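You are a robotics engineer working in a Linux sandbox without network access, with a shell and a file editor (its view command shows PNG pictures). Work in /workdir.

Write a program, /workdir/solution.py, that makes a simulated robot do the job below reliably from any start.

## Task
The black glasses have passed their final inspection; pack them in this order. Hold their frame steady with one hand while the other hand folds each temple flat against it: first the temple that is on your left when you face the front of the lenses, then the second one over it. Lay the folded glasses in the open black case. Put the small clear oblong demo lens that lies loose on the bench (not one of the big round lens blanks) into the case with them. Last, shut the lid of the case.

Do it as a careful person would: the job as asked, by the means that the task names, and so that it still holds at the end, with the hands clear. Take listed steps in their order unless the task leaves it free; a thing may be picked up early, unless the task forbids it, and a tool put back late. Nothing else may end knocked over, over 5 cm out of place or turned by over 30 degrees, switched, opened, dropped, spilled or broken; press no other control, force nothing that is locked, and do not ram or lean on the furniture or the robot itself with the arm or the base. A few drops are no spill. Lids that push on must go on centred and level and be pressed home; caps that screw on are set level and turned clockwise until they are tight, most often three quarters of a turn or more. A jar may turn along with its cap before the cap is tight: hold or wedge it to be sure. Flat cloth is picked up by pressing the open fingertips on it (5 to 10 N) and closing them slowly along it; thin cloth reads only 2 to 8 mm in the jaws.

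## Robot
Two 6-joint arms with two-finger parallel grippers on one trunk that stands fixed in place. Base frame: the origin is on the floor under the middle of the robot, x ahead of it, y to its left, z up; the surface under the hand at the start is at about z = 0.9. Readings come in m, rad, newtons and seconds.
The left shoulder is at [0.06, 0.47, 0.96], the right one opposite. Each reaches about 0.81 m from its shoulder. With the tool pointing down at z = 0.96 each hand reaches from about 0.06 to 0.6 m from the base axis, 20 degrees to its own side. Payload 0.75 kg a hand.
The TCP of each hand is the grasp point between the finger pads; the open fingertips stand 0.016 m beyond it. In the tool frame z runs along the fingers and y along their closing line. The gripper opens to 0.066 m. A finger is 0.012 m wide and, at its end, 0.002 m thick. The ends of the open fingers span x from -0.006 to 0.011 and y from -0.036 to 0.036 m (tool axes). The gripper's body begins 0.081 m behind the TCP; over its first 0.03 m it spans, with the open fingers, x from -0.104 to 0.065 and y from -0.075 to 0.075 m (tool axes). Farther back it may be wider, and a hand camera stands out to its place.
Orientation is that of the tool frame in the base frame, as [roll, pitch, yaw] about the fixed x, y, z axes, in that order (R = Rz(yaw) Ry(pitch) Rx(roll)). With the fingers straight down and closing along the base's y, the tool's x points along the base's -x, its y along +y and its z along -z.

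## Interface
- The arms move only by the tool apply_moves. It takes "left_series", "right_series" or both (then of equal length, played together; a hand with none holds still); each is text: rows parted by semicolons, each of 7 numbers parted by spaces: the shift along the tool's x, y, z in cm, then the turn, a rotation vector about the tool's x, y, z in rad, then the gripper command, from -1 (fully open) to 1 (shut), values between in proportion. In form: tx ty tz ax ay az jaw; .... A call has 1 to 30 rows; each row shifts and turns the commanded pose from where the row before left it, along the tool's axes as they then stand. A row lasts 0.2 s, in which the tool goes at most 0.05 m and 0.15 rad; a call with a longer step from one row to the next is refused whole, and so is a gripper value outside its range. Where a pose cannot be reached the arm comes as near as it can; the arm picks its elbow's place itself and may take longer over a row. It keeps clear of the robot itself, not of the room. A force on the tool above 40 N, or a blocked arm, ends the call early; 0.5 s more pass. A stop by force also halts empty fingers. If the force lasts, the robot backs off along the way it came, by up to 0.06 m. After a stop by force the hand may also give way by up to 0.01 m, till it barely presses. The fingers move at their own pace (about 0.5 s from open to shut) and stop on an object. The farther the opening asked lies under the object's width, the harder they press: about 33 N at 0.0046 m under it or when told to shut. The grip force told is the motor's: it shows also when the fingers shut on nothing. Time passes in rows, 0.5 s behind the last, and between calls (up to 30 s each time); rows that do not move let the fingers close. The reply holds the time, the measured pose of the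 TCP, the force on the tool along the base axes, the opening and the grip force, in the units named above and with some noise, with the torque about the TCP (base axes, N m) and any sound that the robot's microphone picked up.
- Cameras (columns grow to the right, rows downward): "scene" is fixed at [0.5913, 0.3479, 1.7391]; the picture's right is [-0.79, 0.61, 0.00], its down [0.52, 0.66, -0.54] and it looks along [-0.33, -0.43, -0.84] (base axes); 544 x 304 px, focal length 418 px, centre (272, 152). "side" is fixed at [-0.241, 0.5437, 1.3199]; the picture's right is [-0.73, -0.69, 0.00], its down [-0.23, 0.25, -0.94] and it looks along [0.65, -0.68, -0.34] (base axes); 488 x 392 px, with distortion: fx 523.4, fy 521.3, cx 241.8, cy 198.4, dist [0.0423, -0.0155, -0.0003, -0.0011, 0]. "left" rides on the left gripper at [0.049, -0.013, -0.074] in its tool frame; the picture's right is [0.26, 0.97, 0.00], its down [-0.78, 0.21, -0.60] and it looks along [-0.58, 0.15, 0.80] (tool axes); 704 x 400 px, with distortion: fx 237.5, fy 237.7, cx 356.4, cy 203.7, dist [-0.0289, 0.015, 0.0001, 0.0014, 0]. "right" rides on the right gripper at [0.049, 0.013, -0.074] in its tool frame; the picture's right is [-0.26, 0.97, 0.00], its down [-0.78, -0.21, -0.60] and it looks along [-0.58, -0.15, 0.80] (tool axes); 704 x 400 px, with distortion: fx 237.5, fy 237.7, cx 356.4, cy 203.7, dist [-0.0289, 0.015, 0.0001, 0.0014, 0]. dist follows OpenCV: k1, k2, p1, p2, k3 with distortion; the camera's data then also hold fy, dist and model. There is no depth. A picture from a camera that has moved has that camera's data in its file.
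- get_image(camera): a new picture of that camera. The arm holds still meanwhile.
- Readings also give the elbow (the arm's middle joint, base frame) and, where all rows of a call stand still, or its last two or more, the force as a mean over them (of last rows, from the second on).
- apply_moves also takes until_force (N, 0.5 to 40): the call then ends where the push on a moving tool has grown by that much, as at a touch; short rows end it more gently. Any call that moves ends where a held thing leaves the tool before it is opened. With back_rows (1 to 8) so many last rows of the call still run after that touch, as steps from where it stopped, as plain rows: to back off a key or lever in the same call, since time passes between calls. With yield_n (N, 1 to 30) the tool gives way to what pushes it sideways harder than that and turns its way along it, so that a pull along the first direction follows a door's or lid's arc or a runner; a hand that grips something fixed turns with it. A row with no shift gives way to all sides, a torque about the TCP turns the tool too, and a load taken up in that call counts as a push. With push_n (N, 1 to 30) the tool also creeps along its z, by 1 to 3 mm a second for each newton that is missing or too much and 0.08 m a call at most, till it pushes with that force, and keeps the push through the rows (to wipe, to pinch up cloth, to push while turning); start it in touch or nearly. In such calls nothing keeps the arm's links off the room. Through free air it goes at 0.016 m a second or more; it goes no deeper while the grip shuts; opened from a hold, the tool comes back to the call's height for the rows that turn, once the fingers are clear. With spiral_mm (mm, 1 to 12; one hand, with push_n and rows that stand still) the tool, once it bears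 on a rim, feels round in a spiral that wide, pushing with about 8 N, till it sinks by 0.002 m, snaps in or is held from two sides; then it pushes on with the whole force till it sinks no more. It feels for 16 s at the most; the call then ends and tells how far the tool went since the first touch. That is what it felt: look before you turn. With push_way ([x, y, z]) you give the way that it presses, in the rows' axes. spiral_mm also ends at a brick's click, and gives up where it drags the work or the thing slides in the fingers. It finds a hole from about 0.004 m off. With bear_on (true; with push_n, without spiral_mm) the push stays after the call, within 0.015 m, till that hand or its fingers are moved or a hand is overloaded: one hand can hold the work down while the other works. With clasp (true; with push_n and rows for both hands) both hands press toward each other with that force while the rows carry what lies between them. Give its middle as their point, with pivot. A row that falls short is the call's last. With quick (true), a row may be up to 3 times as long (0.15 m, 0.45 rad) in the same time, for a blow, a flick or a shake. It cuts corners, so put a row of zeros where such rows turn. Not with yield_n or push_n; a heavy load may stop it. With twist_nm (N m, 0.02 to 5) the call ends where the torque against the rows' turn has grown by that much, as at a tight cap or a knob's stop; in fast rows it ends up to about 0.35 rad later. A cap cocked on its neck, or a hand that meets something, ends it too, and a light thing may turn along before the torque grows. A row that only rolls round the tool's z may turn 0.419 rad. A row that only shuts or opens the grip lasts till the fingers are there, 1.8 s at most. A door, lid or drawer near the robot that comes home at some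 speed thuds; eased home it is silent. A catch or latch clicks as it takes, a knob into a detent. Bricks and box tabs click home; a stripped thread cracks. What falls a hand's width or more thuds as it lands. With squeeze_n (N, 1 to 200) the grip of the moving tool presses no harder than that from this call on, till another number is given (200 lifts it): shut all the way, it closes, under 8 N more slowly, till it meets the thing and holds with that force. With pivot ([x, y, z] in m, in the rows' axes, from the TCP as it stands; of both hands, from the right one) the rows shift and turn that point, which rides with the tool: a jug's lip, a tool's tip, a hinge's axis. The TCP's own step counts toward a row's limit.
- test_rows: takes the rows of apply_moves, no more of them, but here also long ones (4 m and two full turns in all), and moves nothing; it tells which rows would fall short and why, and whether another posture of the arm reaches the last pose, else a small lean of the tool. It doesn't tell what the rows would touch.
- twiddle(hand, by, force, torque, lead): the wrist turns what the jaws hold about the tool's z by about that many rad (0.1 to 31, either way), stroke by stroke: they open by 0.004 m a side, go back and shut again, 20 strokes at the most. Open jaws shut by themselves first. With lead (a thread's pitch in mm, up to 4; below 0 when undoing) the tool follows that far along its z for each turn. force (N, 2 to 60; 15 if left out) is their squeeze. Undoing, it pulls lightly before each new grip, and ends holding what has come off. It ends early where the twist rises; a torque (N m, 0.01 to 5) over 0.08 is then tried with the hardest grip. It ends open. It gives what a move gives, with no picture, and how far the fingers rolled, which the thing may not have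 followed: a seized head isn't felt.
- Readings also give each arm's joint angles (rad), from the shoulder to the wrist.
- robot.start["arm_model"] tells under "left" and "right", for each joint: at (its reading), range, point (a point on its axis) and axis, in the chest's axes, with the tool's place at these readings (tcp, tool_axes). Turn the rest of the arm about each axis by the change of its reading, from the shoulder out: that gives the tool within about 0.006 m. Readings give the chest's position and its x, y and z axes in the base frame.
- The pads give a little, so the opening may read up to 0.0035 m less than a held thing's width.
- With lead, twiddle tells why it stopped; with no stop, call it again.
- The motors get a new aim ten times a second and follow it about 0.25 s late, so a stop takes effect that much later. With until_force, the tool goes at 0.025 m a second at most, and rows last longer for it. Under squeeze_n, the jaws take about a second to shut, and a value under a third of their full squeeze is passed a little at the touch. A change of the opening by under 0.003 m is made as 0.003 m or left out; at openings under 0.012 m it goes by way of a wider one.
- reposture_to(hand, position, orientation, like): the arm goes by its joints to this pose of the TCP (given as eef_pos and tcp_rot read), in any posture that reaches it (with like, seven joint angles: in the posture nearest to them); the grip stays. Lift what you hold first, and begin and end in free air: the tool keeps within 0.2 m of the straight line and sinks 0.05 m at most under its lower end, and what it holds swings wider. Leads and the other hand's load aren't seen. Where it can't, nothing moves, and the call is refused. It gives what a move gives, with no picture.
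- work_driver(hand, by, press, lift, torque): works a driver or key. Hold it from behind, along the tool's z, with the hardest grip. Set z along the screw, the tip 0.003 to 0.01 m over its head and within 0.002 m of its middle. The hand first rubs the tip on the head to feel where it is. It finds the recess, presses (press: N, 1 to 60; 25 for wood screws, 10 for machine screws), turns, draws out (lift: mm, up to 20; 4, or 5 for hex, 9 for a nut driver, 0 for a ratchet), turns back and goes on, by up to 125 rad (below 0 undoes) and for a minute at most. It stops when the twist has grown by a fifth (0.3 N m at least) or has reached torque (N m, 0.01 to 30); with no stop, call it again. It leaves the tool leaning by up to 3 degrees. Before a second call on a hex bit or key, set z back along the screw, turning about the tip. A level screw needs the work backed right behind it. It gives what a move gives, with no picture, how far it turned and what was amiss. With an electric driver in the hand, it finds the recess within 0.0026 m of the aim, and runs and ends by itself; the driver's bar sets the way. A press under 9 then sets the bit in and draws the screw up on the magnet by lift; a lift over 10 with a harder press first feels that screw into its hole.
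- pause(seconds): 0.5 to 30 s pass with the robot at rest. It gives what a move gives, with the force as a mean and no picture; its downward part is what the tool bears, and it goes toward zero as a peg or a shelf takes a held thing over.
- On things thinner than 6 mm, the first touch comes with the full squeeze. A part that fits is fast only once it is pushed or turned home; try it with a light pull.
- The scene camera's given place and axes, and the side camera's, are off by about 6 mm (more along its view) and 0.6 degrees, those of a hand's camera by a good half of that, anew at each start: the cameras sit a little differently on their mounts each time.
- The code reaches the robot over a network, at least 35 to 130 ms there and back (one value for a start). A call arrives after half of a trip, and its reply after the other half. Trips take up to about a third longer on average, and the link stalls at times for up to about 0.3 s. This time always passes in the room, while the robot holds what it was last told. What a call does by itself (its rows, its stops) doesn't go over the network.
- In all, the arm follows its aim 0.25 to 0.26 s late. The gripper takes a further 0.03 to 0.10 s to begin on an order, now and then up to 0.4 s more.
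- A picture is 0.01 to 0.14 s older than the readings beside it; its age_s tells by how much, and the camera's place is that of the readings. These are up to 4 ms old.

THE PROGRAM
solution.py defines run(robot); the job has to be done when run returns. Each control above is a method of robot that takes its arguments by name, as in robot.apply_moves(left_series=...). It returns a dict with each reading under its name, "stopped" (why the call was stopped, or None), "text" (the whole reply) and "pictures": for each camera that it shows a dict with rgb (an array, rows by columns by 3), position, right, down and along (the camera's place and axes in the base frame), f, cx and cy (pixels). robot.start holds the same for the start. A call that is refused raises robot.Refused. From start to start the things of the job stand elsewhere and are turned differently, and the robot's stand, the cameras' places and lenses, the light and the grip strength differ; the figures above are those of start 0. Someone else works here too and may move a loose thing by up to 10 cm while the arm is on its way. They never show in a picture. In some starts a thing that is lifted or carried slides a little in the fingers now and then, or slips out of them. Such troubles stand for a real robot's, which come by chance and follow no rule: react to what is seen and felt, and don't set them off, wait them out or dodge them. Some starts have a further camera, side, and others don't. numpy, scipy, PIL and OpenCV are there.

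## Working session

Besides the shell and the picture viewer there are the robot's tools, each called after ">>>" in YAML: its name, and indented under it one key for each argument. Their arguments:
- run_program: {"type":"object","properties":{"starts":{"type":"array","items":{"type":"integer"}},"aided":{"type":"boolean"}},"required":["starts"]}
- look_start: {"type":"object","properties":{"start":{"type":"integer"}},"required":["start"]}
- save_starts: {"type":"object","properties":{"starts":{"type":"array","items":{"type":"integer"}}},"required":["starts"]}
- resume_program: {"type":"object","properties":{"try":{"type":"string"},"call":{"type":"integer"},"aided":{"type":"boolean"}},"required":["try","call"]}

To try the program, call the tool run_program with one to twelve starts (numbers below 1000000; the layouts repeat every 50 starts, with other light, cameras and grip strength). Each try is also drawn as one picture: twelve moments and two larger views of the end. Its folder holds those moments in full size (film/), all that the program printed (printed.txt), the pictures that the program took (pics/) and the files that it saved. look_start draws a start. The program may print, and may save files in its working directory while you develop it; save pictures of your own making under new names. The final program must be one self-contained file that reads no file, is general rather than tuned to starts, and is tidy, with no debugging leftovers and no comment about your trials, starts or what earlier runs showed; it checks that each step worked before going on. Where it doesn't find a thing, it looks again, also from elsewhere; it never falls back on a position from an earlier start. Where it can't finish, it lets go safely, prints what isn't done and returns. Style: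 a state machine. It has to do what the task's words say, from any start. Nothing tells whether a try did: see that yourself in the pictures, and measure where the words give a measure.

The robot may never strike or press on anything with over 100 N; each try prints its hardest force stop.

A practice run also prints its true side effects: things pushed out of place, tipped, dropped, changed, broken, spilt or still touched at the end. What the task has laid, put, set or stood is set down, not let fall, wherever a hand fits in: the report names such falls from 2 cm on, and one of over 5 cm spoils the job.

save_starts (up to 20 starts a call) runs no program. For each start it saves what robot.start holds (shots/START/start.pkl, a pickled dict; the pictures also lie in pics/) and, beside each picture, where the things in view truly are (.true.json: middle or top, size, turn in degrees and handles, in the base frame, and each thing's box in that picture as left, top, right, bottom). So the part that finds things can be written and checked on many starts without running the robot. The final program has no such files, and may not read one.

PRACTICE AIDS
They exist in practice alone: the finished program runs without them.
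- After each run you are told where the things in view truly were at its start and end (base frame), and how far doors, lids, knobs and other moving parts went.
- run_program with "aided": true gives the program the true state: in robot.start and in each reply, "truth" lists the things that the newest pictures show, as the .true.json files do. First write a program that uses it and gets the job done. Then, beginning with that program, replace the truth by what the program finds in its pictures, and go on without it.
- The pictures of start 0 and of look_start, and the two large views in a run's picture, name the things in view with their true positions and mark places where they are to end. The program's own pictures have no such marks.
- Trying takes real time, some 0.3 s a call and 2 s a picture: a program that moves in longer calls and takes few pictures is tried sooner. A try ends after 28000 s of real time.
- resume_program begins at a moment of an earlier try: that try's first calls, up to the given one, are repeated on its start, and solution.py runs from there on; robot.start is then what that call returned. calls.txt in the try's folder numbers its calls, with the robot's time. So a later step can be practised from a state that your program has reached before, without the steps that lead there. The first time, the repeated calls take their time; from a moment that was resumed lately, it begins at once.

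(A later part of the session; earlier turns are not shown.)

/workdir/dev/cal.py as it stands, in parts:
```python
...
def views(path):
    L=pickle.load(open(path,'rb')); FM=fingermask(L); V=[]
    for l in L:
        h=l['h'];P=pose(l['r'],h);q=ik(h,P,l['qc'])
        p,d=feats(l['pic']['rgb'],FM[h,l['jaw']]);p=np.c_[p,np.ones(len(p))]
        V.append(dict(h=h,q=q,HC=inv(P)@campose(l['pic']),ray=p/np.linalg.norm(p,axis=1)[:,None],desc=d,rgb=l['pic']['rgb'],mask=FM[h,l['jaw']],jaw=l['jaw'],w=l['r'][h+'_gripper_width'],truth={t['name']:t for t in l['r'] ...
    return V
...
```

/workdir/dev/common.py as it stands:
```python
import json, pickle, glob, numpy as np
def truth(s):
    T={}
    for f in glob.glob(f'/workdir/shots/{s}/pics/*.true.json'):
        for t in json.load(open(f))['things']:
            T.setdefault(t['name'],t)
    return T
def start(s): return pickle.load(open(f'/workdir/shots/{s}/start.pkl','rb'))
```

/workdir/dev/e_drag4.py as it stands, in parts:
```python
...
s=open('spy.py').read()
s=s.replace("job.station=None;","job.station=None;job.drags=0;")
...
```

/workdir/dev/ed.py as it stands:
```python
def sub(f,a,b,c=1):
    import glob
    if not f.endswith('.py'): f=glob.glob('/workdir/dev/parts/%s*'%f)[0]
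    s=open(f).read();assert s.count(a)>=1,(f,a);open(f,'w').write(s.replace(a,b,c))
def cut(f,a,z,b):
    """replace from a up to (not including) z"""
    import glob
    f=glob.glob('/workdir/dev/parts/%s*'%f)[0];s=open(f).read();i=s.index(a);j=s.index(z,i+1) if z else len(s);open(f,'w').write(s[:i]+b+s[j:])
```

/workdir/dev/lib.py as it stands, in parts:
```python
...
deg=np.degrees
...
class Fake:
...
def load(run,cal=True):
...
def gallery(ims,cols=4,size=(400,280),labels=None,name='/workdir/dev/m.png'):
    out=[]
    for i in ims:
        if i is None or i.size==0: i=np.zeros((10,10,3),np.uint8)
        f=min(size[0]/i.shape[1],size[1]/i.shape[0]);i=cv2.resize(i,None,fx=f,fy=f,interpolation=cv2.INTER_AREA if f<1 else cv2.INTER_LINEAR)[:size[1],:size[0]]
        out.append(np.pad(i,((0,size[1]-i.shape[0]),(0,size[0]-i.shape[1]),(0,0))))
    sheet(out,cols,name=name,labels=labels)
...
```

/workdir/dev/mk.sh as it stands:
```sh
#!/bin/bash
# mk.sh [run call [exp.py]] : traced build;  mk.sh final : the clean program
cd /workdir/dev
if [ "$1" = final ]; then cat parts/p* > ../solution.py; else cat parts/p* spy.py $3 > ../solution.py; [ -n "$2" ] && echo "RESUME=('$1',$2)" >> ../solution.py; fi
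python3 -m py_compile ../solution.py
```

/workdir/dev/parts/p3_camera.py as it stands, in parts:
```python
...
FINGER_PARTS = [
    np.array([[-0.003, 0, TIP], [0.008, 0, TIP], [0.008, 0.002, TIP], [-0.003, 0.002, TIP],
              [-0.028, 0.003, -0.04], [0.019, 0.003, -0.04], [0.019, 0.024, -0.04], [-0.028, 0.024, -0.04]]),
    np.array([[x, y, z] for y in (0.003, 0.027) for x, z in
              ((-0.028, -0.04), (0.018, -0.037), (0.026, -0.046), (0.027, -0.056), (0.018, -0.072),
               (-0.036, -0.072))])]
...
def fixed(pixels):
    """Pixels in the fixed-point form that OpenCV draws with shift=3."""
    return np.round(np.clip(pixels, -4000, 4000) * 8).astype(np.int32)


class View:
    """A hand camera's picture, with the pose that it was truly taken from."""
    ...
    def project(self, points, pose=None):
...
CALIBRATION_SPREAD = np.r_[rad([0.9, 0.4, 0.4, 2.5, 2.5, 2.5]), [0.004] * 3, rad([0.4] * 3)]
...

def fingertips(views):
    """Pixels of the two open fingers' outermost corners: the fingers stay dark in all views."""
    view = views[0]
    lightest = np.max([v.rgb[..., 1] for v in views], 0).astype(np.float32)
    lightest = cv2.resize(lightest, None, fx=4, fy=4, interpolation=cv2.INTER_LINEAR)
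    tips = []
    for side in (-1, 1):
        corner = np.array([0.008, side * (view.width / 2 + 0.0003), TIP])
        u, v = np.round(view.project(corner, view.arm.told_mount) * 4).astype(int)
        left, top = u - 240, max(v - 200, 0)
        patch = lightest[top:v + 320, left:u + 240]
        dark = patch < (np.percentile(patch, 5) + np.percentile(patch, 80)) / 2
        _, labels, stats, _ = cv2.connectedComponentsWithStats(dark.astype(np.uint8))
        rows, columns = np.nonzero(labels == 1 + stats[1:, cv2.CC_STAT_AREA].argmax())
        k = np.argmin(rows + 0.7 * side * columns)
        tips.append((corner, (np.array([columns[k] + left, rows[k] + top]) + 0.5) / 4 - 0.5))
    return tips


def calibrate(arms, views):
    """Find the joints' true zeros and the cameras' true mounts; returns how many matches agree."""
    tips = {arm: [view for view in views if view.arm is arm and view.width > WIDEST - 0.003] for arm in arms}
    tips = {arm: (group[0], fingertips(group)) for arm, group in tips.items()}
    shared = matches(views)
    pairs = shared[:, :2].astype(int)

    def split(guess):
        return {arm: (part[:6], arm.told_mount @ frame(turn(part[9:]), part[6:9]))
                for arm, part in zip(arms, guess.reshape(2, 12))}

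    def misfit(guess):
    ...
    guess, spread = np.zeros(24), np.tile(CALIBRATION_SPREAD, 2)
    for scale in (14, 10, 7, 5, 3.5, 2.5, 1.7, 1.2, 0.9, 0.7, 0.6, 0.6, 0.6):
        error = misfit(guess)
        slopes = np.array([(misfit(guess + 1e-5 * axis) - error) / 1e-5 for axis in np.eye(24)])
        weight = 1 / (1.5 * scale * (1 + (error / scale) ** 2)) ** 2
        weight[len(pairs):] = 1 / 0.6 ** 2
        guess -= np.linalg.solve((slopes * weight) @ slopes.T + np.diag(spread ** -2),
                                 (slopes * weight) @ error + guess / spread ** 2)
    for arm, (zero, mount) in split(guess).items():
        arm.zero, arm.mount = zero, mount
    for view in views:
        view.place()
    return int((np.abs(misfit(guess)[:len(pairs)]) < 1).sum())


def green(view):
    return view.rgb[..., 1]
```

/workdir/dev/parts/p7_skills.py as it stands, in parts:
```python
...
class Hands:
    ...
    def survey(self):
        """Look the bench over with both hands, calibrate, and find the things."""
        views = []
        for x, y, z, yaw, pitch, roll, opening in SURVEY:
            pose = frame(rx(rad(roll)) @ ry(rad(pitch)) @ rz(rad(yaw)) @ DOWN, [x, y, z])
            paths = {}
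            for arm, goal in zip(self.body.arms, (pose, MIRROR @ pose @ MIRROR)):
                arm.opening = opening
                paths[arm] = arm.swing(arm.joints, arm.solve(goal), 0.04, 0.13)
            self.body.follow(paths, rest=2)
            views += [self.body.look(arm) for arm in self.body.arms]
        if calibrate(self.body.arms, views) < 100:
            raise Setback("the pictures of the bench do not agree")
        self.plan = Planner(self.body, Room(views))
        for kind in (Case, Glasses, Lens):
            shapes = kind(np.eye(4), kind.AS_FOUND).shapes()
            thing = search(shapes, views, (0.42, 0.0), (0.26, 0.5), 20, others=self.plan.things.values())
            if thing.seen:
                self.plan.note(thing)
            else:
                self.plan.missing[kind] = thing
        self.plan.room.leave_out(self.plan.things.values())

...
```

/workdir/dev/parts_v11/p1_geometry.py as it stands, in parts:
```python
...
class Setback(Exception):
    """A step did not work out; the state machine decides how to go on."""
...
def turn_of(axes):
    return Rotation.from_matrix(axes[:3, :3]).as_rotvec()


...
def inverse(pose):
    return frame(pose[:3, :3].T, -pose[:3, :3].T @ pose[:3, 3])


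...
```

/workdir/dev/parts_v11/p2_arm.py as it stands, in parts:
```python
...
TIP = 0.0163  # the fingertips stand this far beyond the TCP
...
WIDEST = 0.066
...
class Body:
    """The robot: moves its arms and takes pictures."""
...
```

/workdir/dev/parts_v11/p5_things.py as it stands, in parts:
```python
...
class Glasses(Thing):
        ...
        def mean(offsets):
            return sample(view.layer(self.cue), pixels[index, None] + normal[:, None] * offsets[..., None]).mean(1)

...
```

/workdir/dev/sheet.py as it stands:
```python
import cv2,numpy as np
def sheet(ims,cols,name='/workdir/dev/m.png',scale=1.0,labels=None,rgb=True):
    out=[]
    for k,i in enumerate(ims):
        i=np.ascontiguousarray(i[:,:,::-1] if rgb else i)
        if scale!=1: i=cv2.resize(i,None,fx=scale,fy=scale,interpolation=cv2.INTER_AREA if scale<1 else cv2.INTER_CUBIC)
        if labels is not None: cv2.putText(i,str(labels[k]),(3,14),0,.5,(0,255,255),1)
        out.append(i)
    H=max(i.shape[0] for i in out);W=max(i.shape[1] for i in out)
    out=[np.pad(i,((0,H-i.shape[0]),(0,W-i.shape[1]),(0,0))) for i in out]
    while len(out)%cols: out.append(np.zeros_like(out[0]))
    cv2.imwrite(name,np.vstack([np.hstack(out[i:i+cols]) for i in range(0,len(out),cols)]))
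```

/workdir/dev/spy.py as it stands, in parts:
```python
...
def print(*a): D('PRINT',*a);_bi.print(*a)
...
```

View /workdir/dev/m.png

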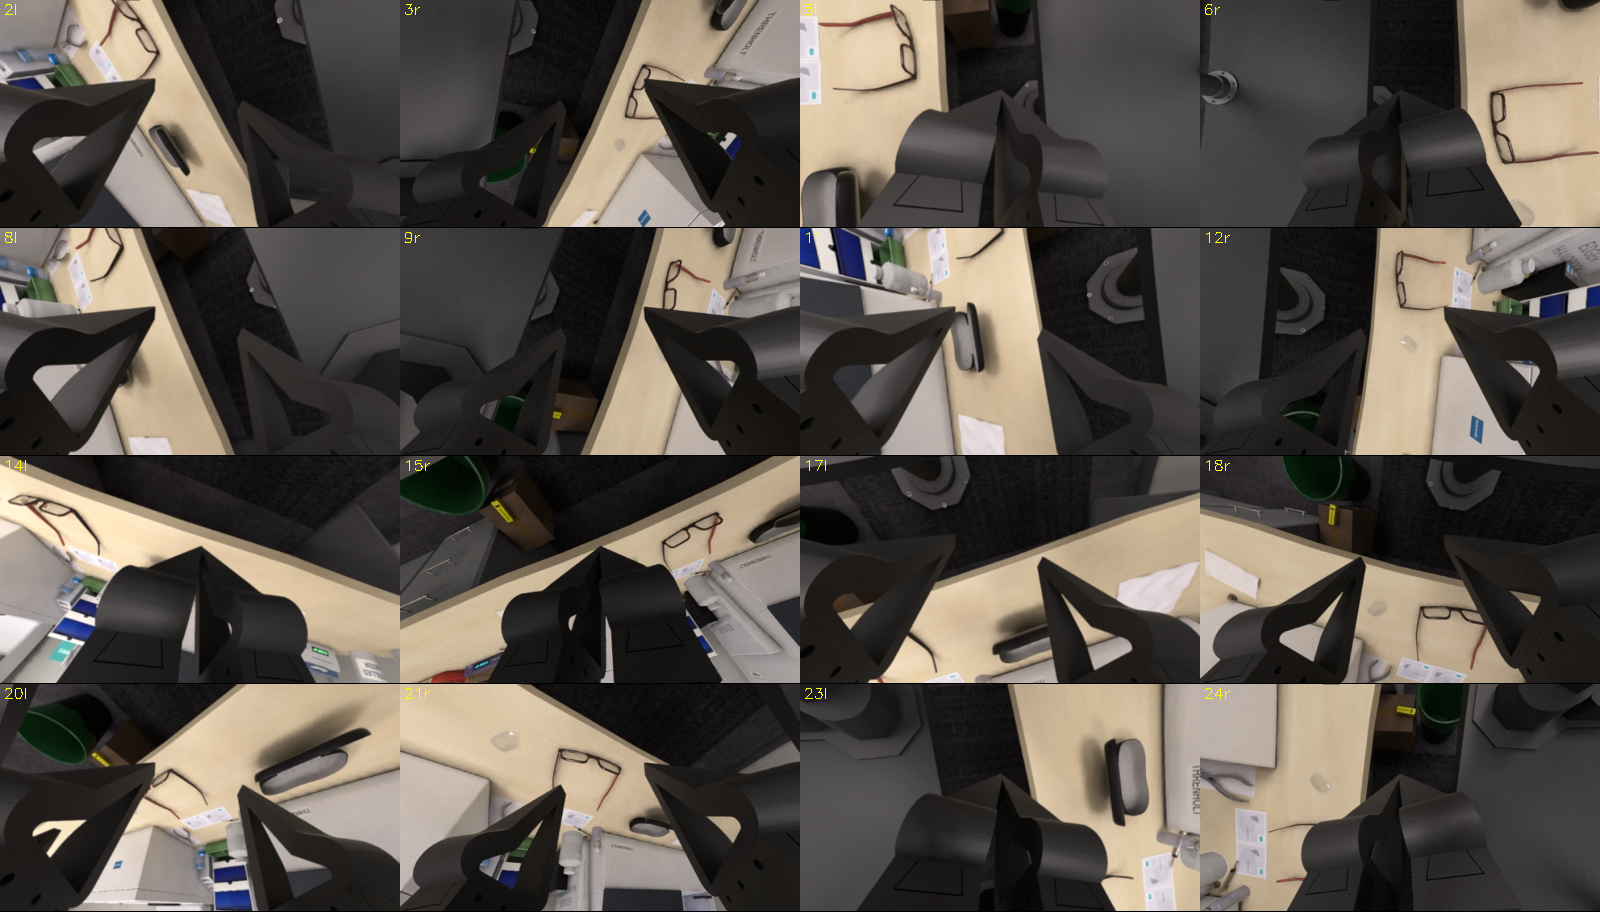

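```bash
cd /workdir/dev; cat > t_tip2.py <<'EOF'
from lib import *
ims=[]
for run in('051_start3048','052_start3048'):
    L,b,V=load(run);V=V[:16]
    for a in b.arms:
        W=[v for v in V if v.arm is a and v.width>WIDEST-.003]
        li=np.max([v.rgb[...,1] for v in W],0);im=np.dstack([li]*3)
        for c,p in fingertips(W):
            cv2.circle(im,tuple(p.round().astype(int).tolist()),3,(255,0,0),1)
            q=W[0].project(c,a.told_mount);cv2.rectangle(im,(int(q[0]-60),int(q[1]-50)),(int(q[0]+60),int(q[1]+80)),(0,255,0),1)
        ims.append(im[60:280,180:520])
gallery(ims,2,(680,440))
EOF
python3 t_tip2.py
```

```text
(no output)
```

View /workdir/dev/m.png

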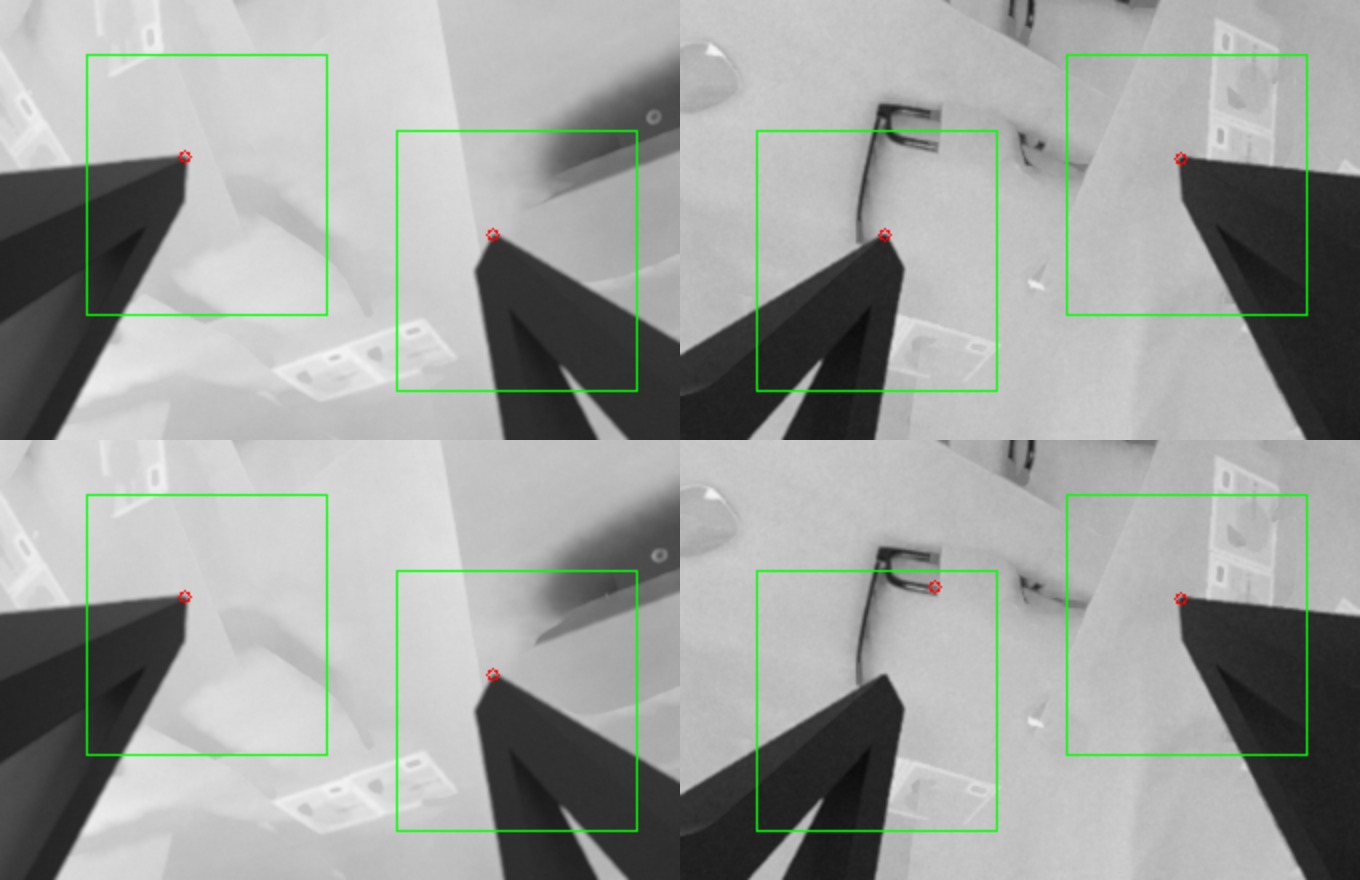

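```bash
cd /workdir/dev; cat > t_tip3.py <<'EOF'
from lib import *
# cache the lightest images of all logged surveys
out=[]
for d in sorted(glob.glob('/workdir/runs/*/log.pkl')):
    run=d.split('/')[-2]
    try:
        L=pickle.load(open(d,'rb'))
        if len(L['views'])<16 or L['views'][0]['n']!=2 or L['views'][15]['n']!=24: continue
        b=Body(Fake(L['start']))
    except Exception as e: continue
    for h in('left','right'):
        F=[f for f in sorted(glob.glob(f'/workdir/runs/{run}/pics/*_{h}.png'),key=lambda f:int(os.path.basename(f).split('_')[0])) if '/000_' not in f]
        vs=[v for v in L['views'] if v['side']==h][:8];a=b.left if h=='left' else b.right
        W=[(v,cv2.imread(f)[...,1]) for v,f in zip(vs,F) if v['width']>WIDEST-.003]
        out.append(dict(run=run,side=h,pic=W[0][0]['pic'],width=W[0][0]['width'],mount=a.told_mount,ims=np.max([w[1] for w in W],0)))
pickle.dump(out,open('tips.pkl','wb'));print(len(out))
EOF
time python3 t_tip3.py
```

```text
408
real	0m47.263s
user	0m22.570s
sys	0m2.367s
```

```bash
cd /workdir/dev; cat > t_tip4.py <<'EOF'
from lib import *
D=pickle.load(open('tips.pkl','rb'))
class A: pass
def mk(d):
    w=View.__new__(View);p=d['pic'];w.rgb=np.dstack([d['ims']]*3);w.focal=np.array([p['f'],p['fy']]);w.centre=np.array([p['cx'],p['cy']]);w.bend=np.array(p['dist'],float)
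    w.width=d['width'];w.arm=A();w.arm.told_mount=d['mount'];return w
def new(views,R=24):
    view = views[0]
    lightest = np.max([v.rgb[..., 1] for v in views], 0).astype(np.float32)
    lightest = cv2.resize(lightest, None, fx=4, fy=4, interpolation=cv2.INTER_LINEAR)
    res=[]
    for side in (-1, 1):
        corner = np.array([0.008, side * (view.width / 2 + 0.0003), TIP])
        told=view.project(corner, view.arm.told_mount)
        u, v = np.round(told * 4).astype(int)
        left, top = u - 240, max(v - 200, 0)
        patch = lightest[top:v + 320, left:u + 240]
        dark = patch < (np.percentile(patch, 5) + np.percentile(patch, 80)) / 2
        outline=(view.project((FINGER_PARTS[0]+[0,view.width/2,0])*[1,side,1],view.arm.told_mount)-told)*4+[4*R,40]
        T=np.zeros((40+4*R+40,8*R),np.float32);cv2.fillConvexPoly(T,cv2.convexHull(fixed(outline)),1,shift=3)
        m=cv2.matchTemplate(dark.astype(np.float32),T,cv2.TM_CCOEFF_NORMED);_,s,_,at=cv2.minMaxLoc(m)
        res.append(((np.array(at)+[left+4*R,top+40]+.5)/4-.5,s,told))
    return res
rows=[]
for d in D:
    w=mk(d);o=fingertips([w]);n=new([w])
    for k in(0,1): rows.append((d['run'],d['side'],k,*(n[k][0]-o[k][1]),n[k][1],*(o[k][1]-n[k][2])))
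for h in('left','right'):
    for k in(0,1):
        R=[r for r in rows if r[1]==h and r[2]==k];X=np.array([r[3:] for r in R]);med=np.median(X,0)
        print(h,k,'med',med.round(2),'mad',(1.48*np.median(abs(X-med),0)).round(2),'min score %.2f'%X[:,2].min(),'told off max',abs(X[:,3:]).max(0).round(0))
        for r in R:
            if norm(np.array(r[3:5])-med[:2])>1.2 or r[5]<.85: print('   ',r[0],np.round(r[3:],2))
EOF
python3 t_tip4.py
```

```text
left 0 med [-0.25  0.    0.98 -0.49 -1.46] mad [0.37 0.37 0.01 7.24 6.92] min score 0.95 told off max [22. 27.]
    032_start88 [  0.    -1.25   0.97   1.03 -21.93]
    036_start101 [  0.75  -1.25   0.95 -22.13 -27.11]
    037_start124 [  0.    -1.25   0.97   6.02 -18.89]
left 1 med [ 0.75 -0.25  0.96 -0.85 -0.02] mad [0.37 0.37 0.01 6.1  5.7 ] min score 0.93 told off max [22. 17.]
    026_start31 [  1.75  -1.25   0.97   2.17 -10.02]
right 0 med [-0.75  0.    0.96  0.23 -0.62] mad [0.37 0.37 0.01 6.09 4.01] min score 0.92 told off max [29. 42.]
    043_start187 [ -0.75  -1.25   0.97 -13.82   1.4 ]
    052_start3048 [-25.25  43.75   0.92  28.66 -42.02]
right 1 med [ 0.25  0.    0.98 -0.34 -0.99] mad [0.37 0.37 0.01 7.16 4.97] min score 0.95 told off max [19. 27.]
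    028_start52 [ -1.    -0.75   0.95  13.59 -27.36]
```

```bash
cd /workdir/dev; cat > e_tip.py <<'EOF'
from ed import *
cut('p3','def fingertips(views):','def calibrate(arms, views):','''def fingertips(views):
    """The open fingers' outermost corners, each with its pixel: the fingers stay dark in all views."""
    view, tips = views[0], []
    lightest = cv2.resize(np.max([green(v) for v in views], 0).astype(np.float32), None, fx=4, fy=4)
    for side in (-1, 1):
        finger = (FINGER_PARTS[0] + [0, view.width / 2 + 0.0003, 0]) * [1, side, 1]
        outline = 4 * view.project(finger, view.arm.told_mount)
        left, top = np.maximum(outline[1] - [300, 220], 0).astype(int)
        patch = lightest[top:top + 560, left:left + 600]
        dark = (patch < (np.percentile(patch, 5) + np.percentile(patch, 80)) / 2).astype(np.float32)
        shape, corner = np.zeros((176, 192), np.float32), np.array([96, 40])
        cv2.fillConvexPoly(shape, cv2.convexHull(fixed(outline - outline[1] + corner)), 1, shift=3)
        _, likeness, _, at = cv2.minMaxLoc(cv2.matchTemplate(dark, shape, cv2.TM_CCOEFF_NORMED))
        if likeness > 0.8:
            tips.append((finger[1], (corner + at + [left, top] + 0.5) / 4 - 0.5))
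    return tips


''')
EOF
cp parts/p3_camera.py /tmp/p3_old.py; PYTHONPATH=. python3 e_tip.py; cat > t_tip5.py <<'EOF'
from lib import *
new=fingertips;s=open('/tmp/p3_old.py').read();exec(s[s.index('def fingertips'):s.index('def calibrate')])
exec(open('t_tip4.py').read().split('def new')[0].split('\n',1)[1])
rows=[]
for d in D:
    w=mk(d);o=fingertips([w]);n=new([w])
    if len(n)<2: print('missing',d['run'],d['side']);continue
    for k in(0,1): rows.append((d['run'],d['side'],k,*(n[k][1]-o[k][1]),norm(n[k][0]-o[k][0])))
for h in('left','right'):
    for k in(0,1):
        R=[r for r in rows if r[1]==h and r[2]==k];X=np.array([r[3:] for r in R]);med=np.median(X,0)
        print(h,k,'mean',X[abs(X).max(1)<5].mean(0).round(2),'sd',X[abs(X).max(1)<5].std(0).round(2),[(r[0],r[3:5]) for r in R if norm(r[3:5])>2])
Z=[]
for f in sorted(glob.glob('/workdir/runs/*/state_24.pkl')):
    z=[]
    for x in pickle.load(open(f,'rb'))['arms']:
        d=inverse(x['told_mount'])@x['mount'];z+=list(np.r_[x['zero'],d[:3,3],turn_of(d)]/CALIBRATION_SPREAD)
    Z.append((abs(np.array(z)).max(),f.split('/')[-2],int(np.argmax(np.abs(z)))%12))
print([(round(a,1),b,c) for a,b,c in sorted(Z)[::-1][:12]])
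EOF
python3 t_tip5.py
```

```text
left 0 mean [0.61 0.32 0.  ] sd [0.34 0.43 0.  ] []
left 1 mean [ 0.19 -0.37  0.  ] sd [0.31 0.39 0.  ] []
right 0 mean [-0.09 -0.26  0.  ] sd [0.24 0.31 0.  ] [('052_start3048', (np.float64(-24.5), np.float64(43.75)))]
right 1 mean [-0.53  0.31  0.  ] sd [0.35 0.38 0.  ] []
[(np.float64(17.1), '052_start3048', 11), (np.float64(3.8), '036_start101', 8), (np.float64(3.4), '028_start52', 8), (np.float64(3.2), '022_start9', 8), (np.float64(2.9), '051_start3019', 8), (np.float64(2.9), '027_start27', 3), (np.float64(2.9), '025_start27', 3), (np.float64(2.9), '041_start166', 8), (np.float64(2.9), '038_start127', 3), (np.float64(2.9), '031_start77', 3), (np.float64(2.9), '039_start127', 3), (np.float64(2.9), '042_start177', 3)]
```

```bash
cd /workdir/dev; cat > e_cal.py <<'EOF'
from ed import *
sub('p3','''true mounts; returns how many matches agree."""''','''true mounts."""''')
sub('p3','''    for arm, (zero, mount) in split(guess).items():
''','''    if (np.abs(misfit(guess)[:len(pairs)]) < 1).sum() < 100 or np.abs(guess / spread).max() > 6:
        raise Setback("the pictures of the bench do not agree")
    for arm, (zero, mount) in split(guess).items():
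''')
sub('p3','''    return int((np.abs(misfit(guess)[:len(pairs)]) < 1).sum())
''','')
sub('p7','''        if calibrate(self.body.arms, views) < 100:
            raise Setback("the pictures of the bench do not agree")
''','''        calibrate(self.body.arms, views)
''')
EOF
PYTHONPATH=. python3 e_cal.py; grep -n "class Setback" -B2 -A6 parts/p*; cat > t_cal3.py <<'EOF'
from lib import *
for run in('052_start3048','036_start101','028_start52'):
    L,b,V=load(run);V=V[:16];old=[(a.zero,a.mount) for a in b.arms]
    calibrate(b.arms,V)
    for a,(z,m) in zip(b.arms,old):
        d=inverse(a.told_mount)@a.mount
        print(run,a.side,deg(a.zero).round(2),(d[:3,3]*1e3).round(1),deg(turn_of(d)).round(2),'change',deg(a.zero-z).round(2),((a.mount-m)[:3,3]*1e3).round(1))
EOF
python3 t_cal3.py; rm -rf parts_v12; cp -r parts parts_v12; ./mk.sh
```

```text
parts/p1_geometry.py-21-
parts/p1_geometry.py-22-
parts/p1_geometry.py:23:class Setback(Exception):
parts/p1_geometry.py-24-    """A step did not work out; the state machine decides how to go on."""
parts/p1_geometry.py-25-
parts/p1_geometry.py-26-
parts/p1_geometry.py-27-class Blocked(Setback):
parts/p1_geometry.py-28-    """There is no room for a step, as far as is known."""
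parts/p1_geometry.py-29-
052_start3048 left [ 0.76  0.33  0.51 -2.05  0.04  1.48] [ 4.   0.  -1.9] [ 0.23  0.45 -0.28] change [ 0.77  0.12  0.08  0.03 -0.08 -0.01] [-0.  -0.3  0.2]
052_start3048 right [-0.27  0.16  0.14  0.76  1.35  4.16] [ 0.1  0.3 -5.9] [-0.01 -0.1   0.41] change [ 0.13 -0.26  0.14  0.44  0.44 -7.41] [-2.3 13.8 28.6]
036_start101 left [-0.29 -0.16 -0.08  1.4  -0.32  0.43] [ 1.1  5.1 15.1] [ 0.17  0.62 -0.2 ] change [ 0.01  0.02  0.01  0.01 -0.   -0.08] [-0.2 -0.4 -0.5]
036_start101 right [-0.26  0.25 -0.28  0.63  0.02 -1.97] [-1.4  0.1 -5.7] [-0.09  0.08  0.12] change [-0.02  0.01 -0.    0.02  0.01  0.12] [ 0.3  0.1 -0.3]
028_start52 left [-1.27  0.11 -0.04  2.6   0.36 -1.  ] [2.7 0.9 1.8] [-0.22 -0.08 -0.25] change [ 0.04  0.01 -0.06  0.02  0.07  0.09] [ 0.2 -0.2 -0.4]
028_start52 right [ 0.85  0.25  0.18 -1.39 -2.37 -1.46] [-0.2  6.  12.9] [-0.03  0.26 -0.15] change [-0.02  0.01 -0.01  0.02  0.04  0.05] [-0.1  0.4 -0.7]
```

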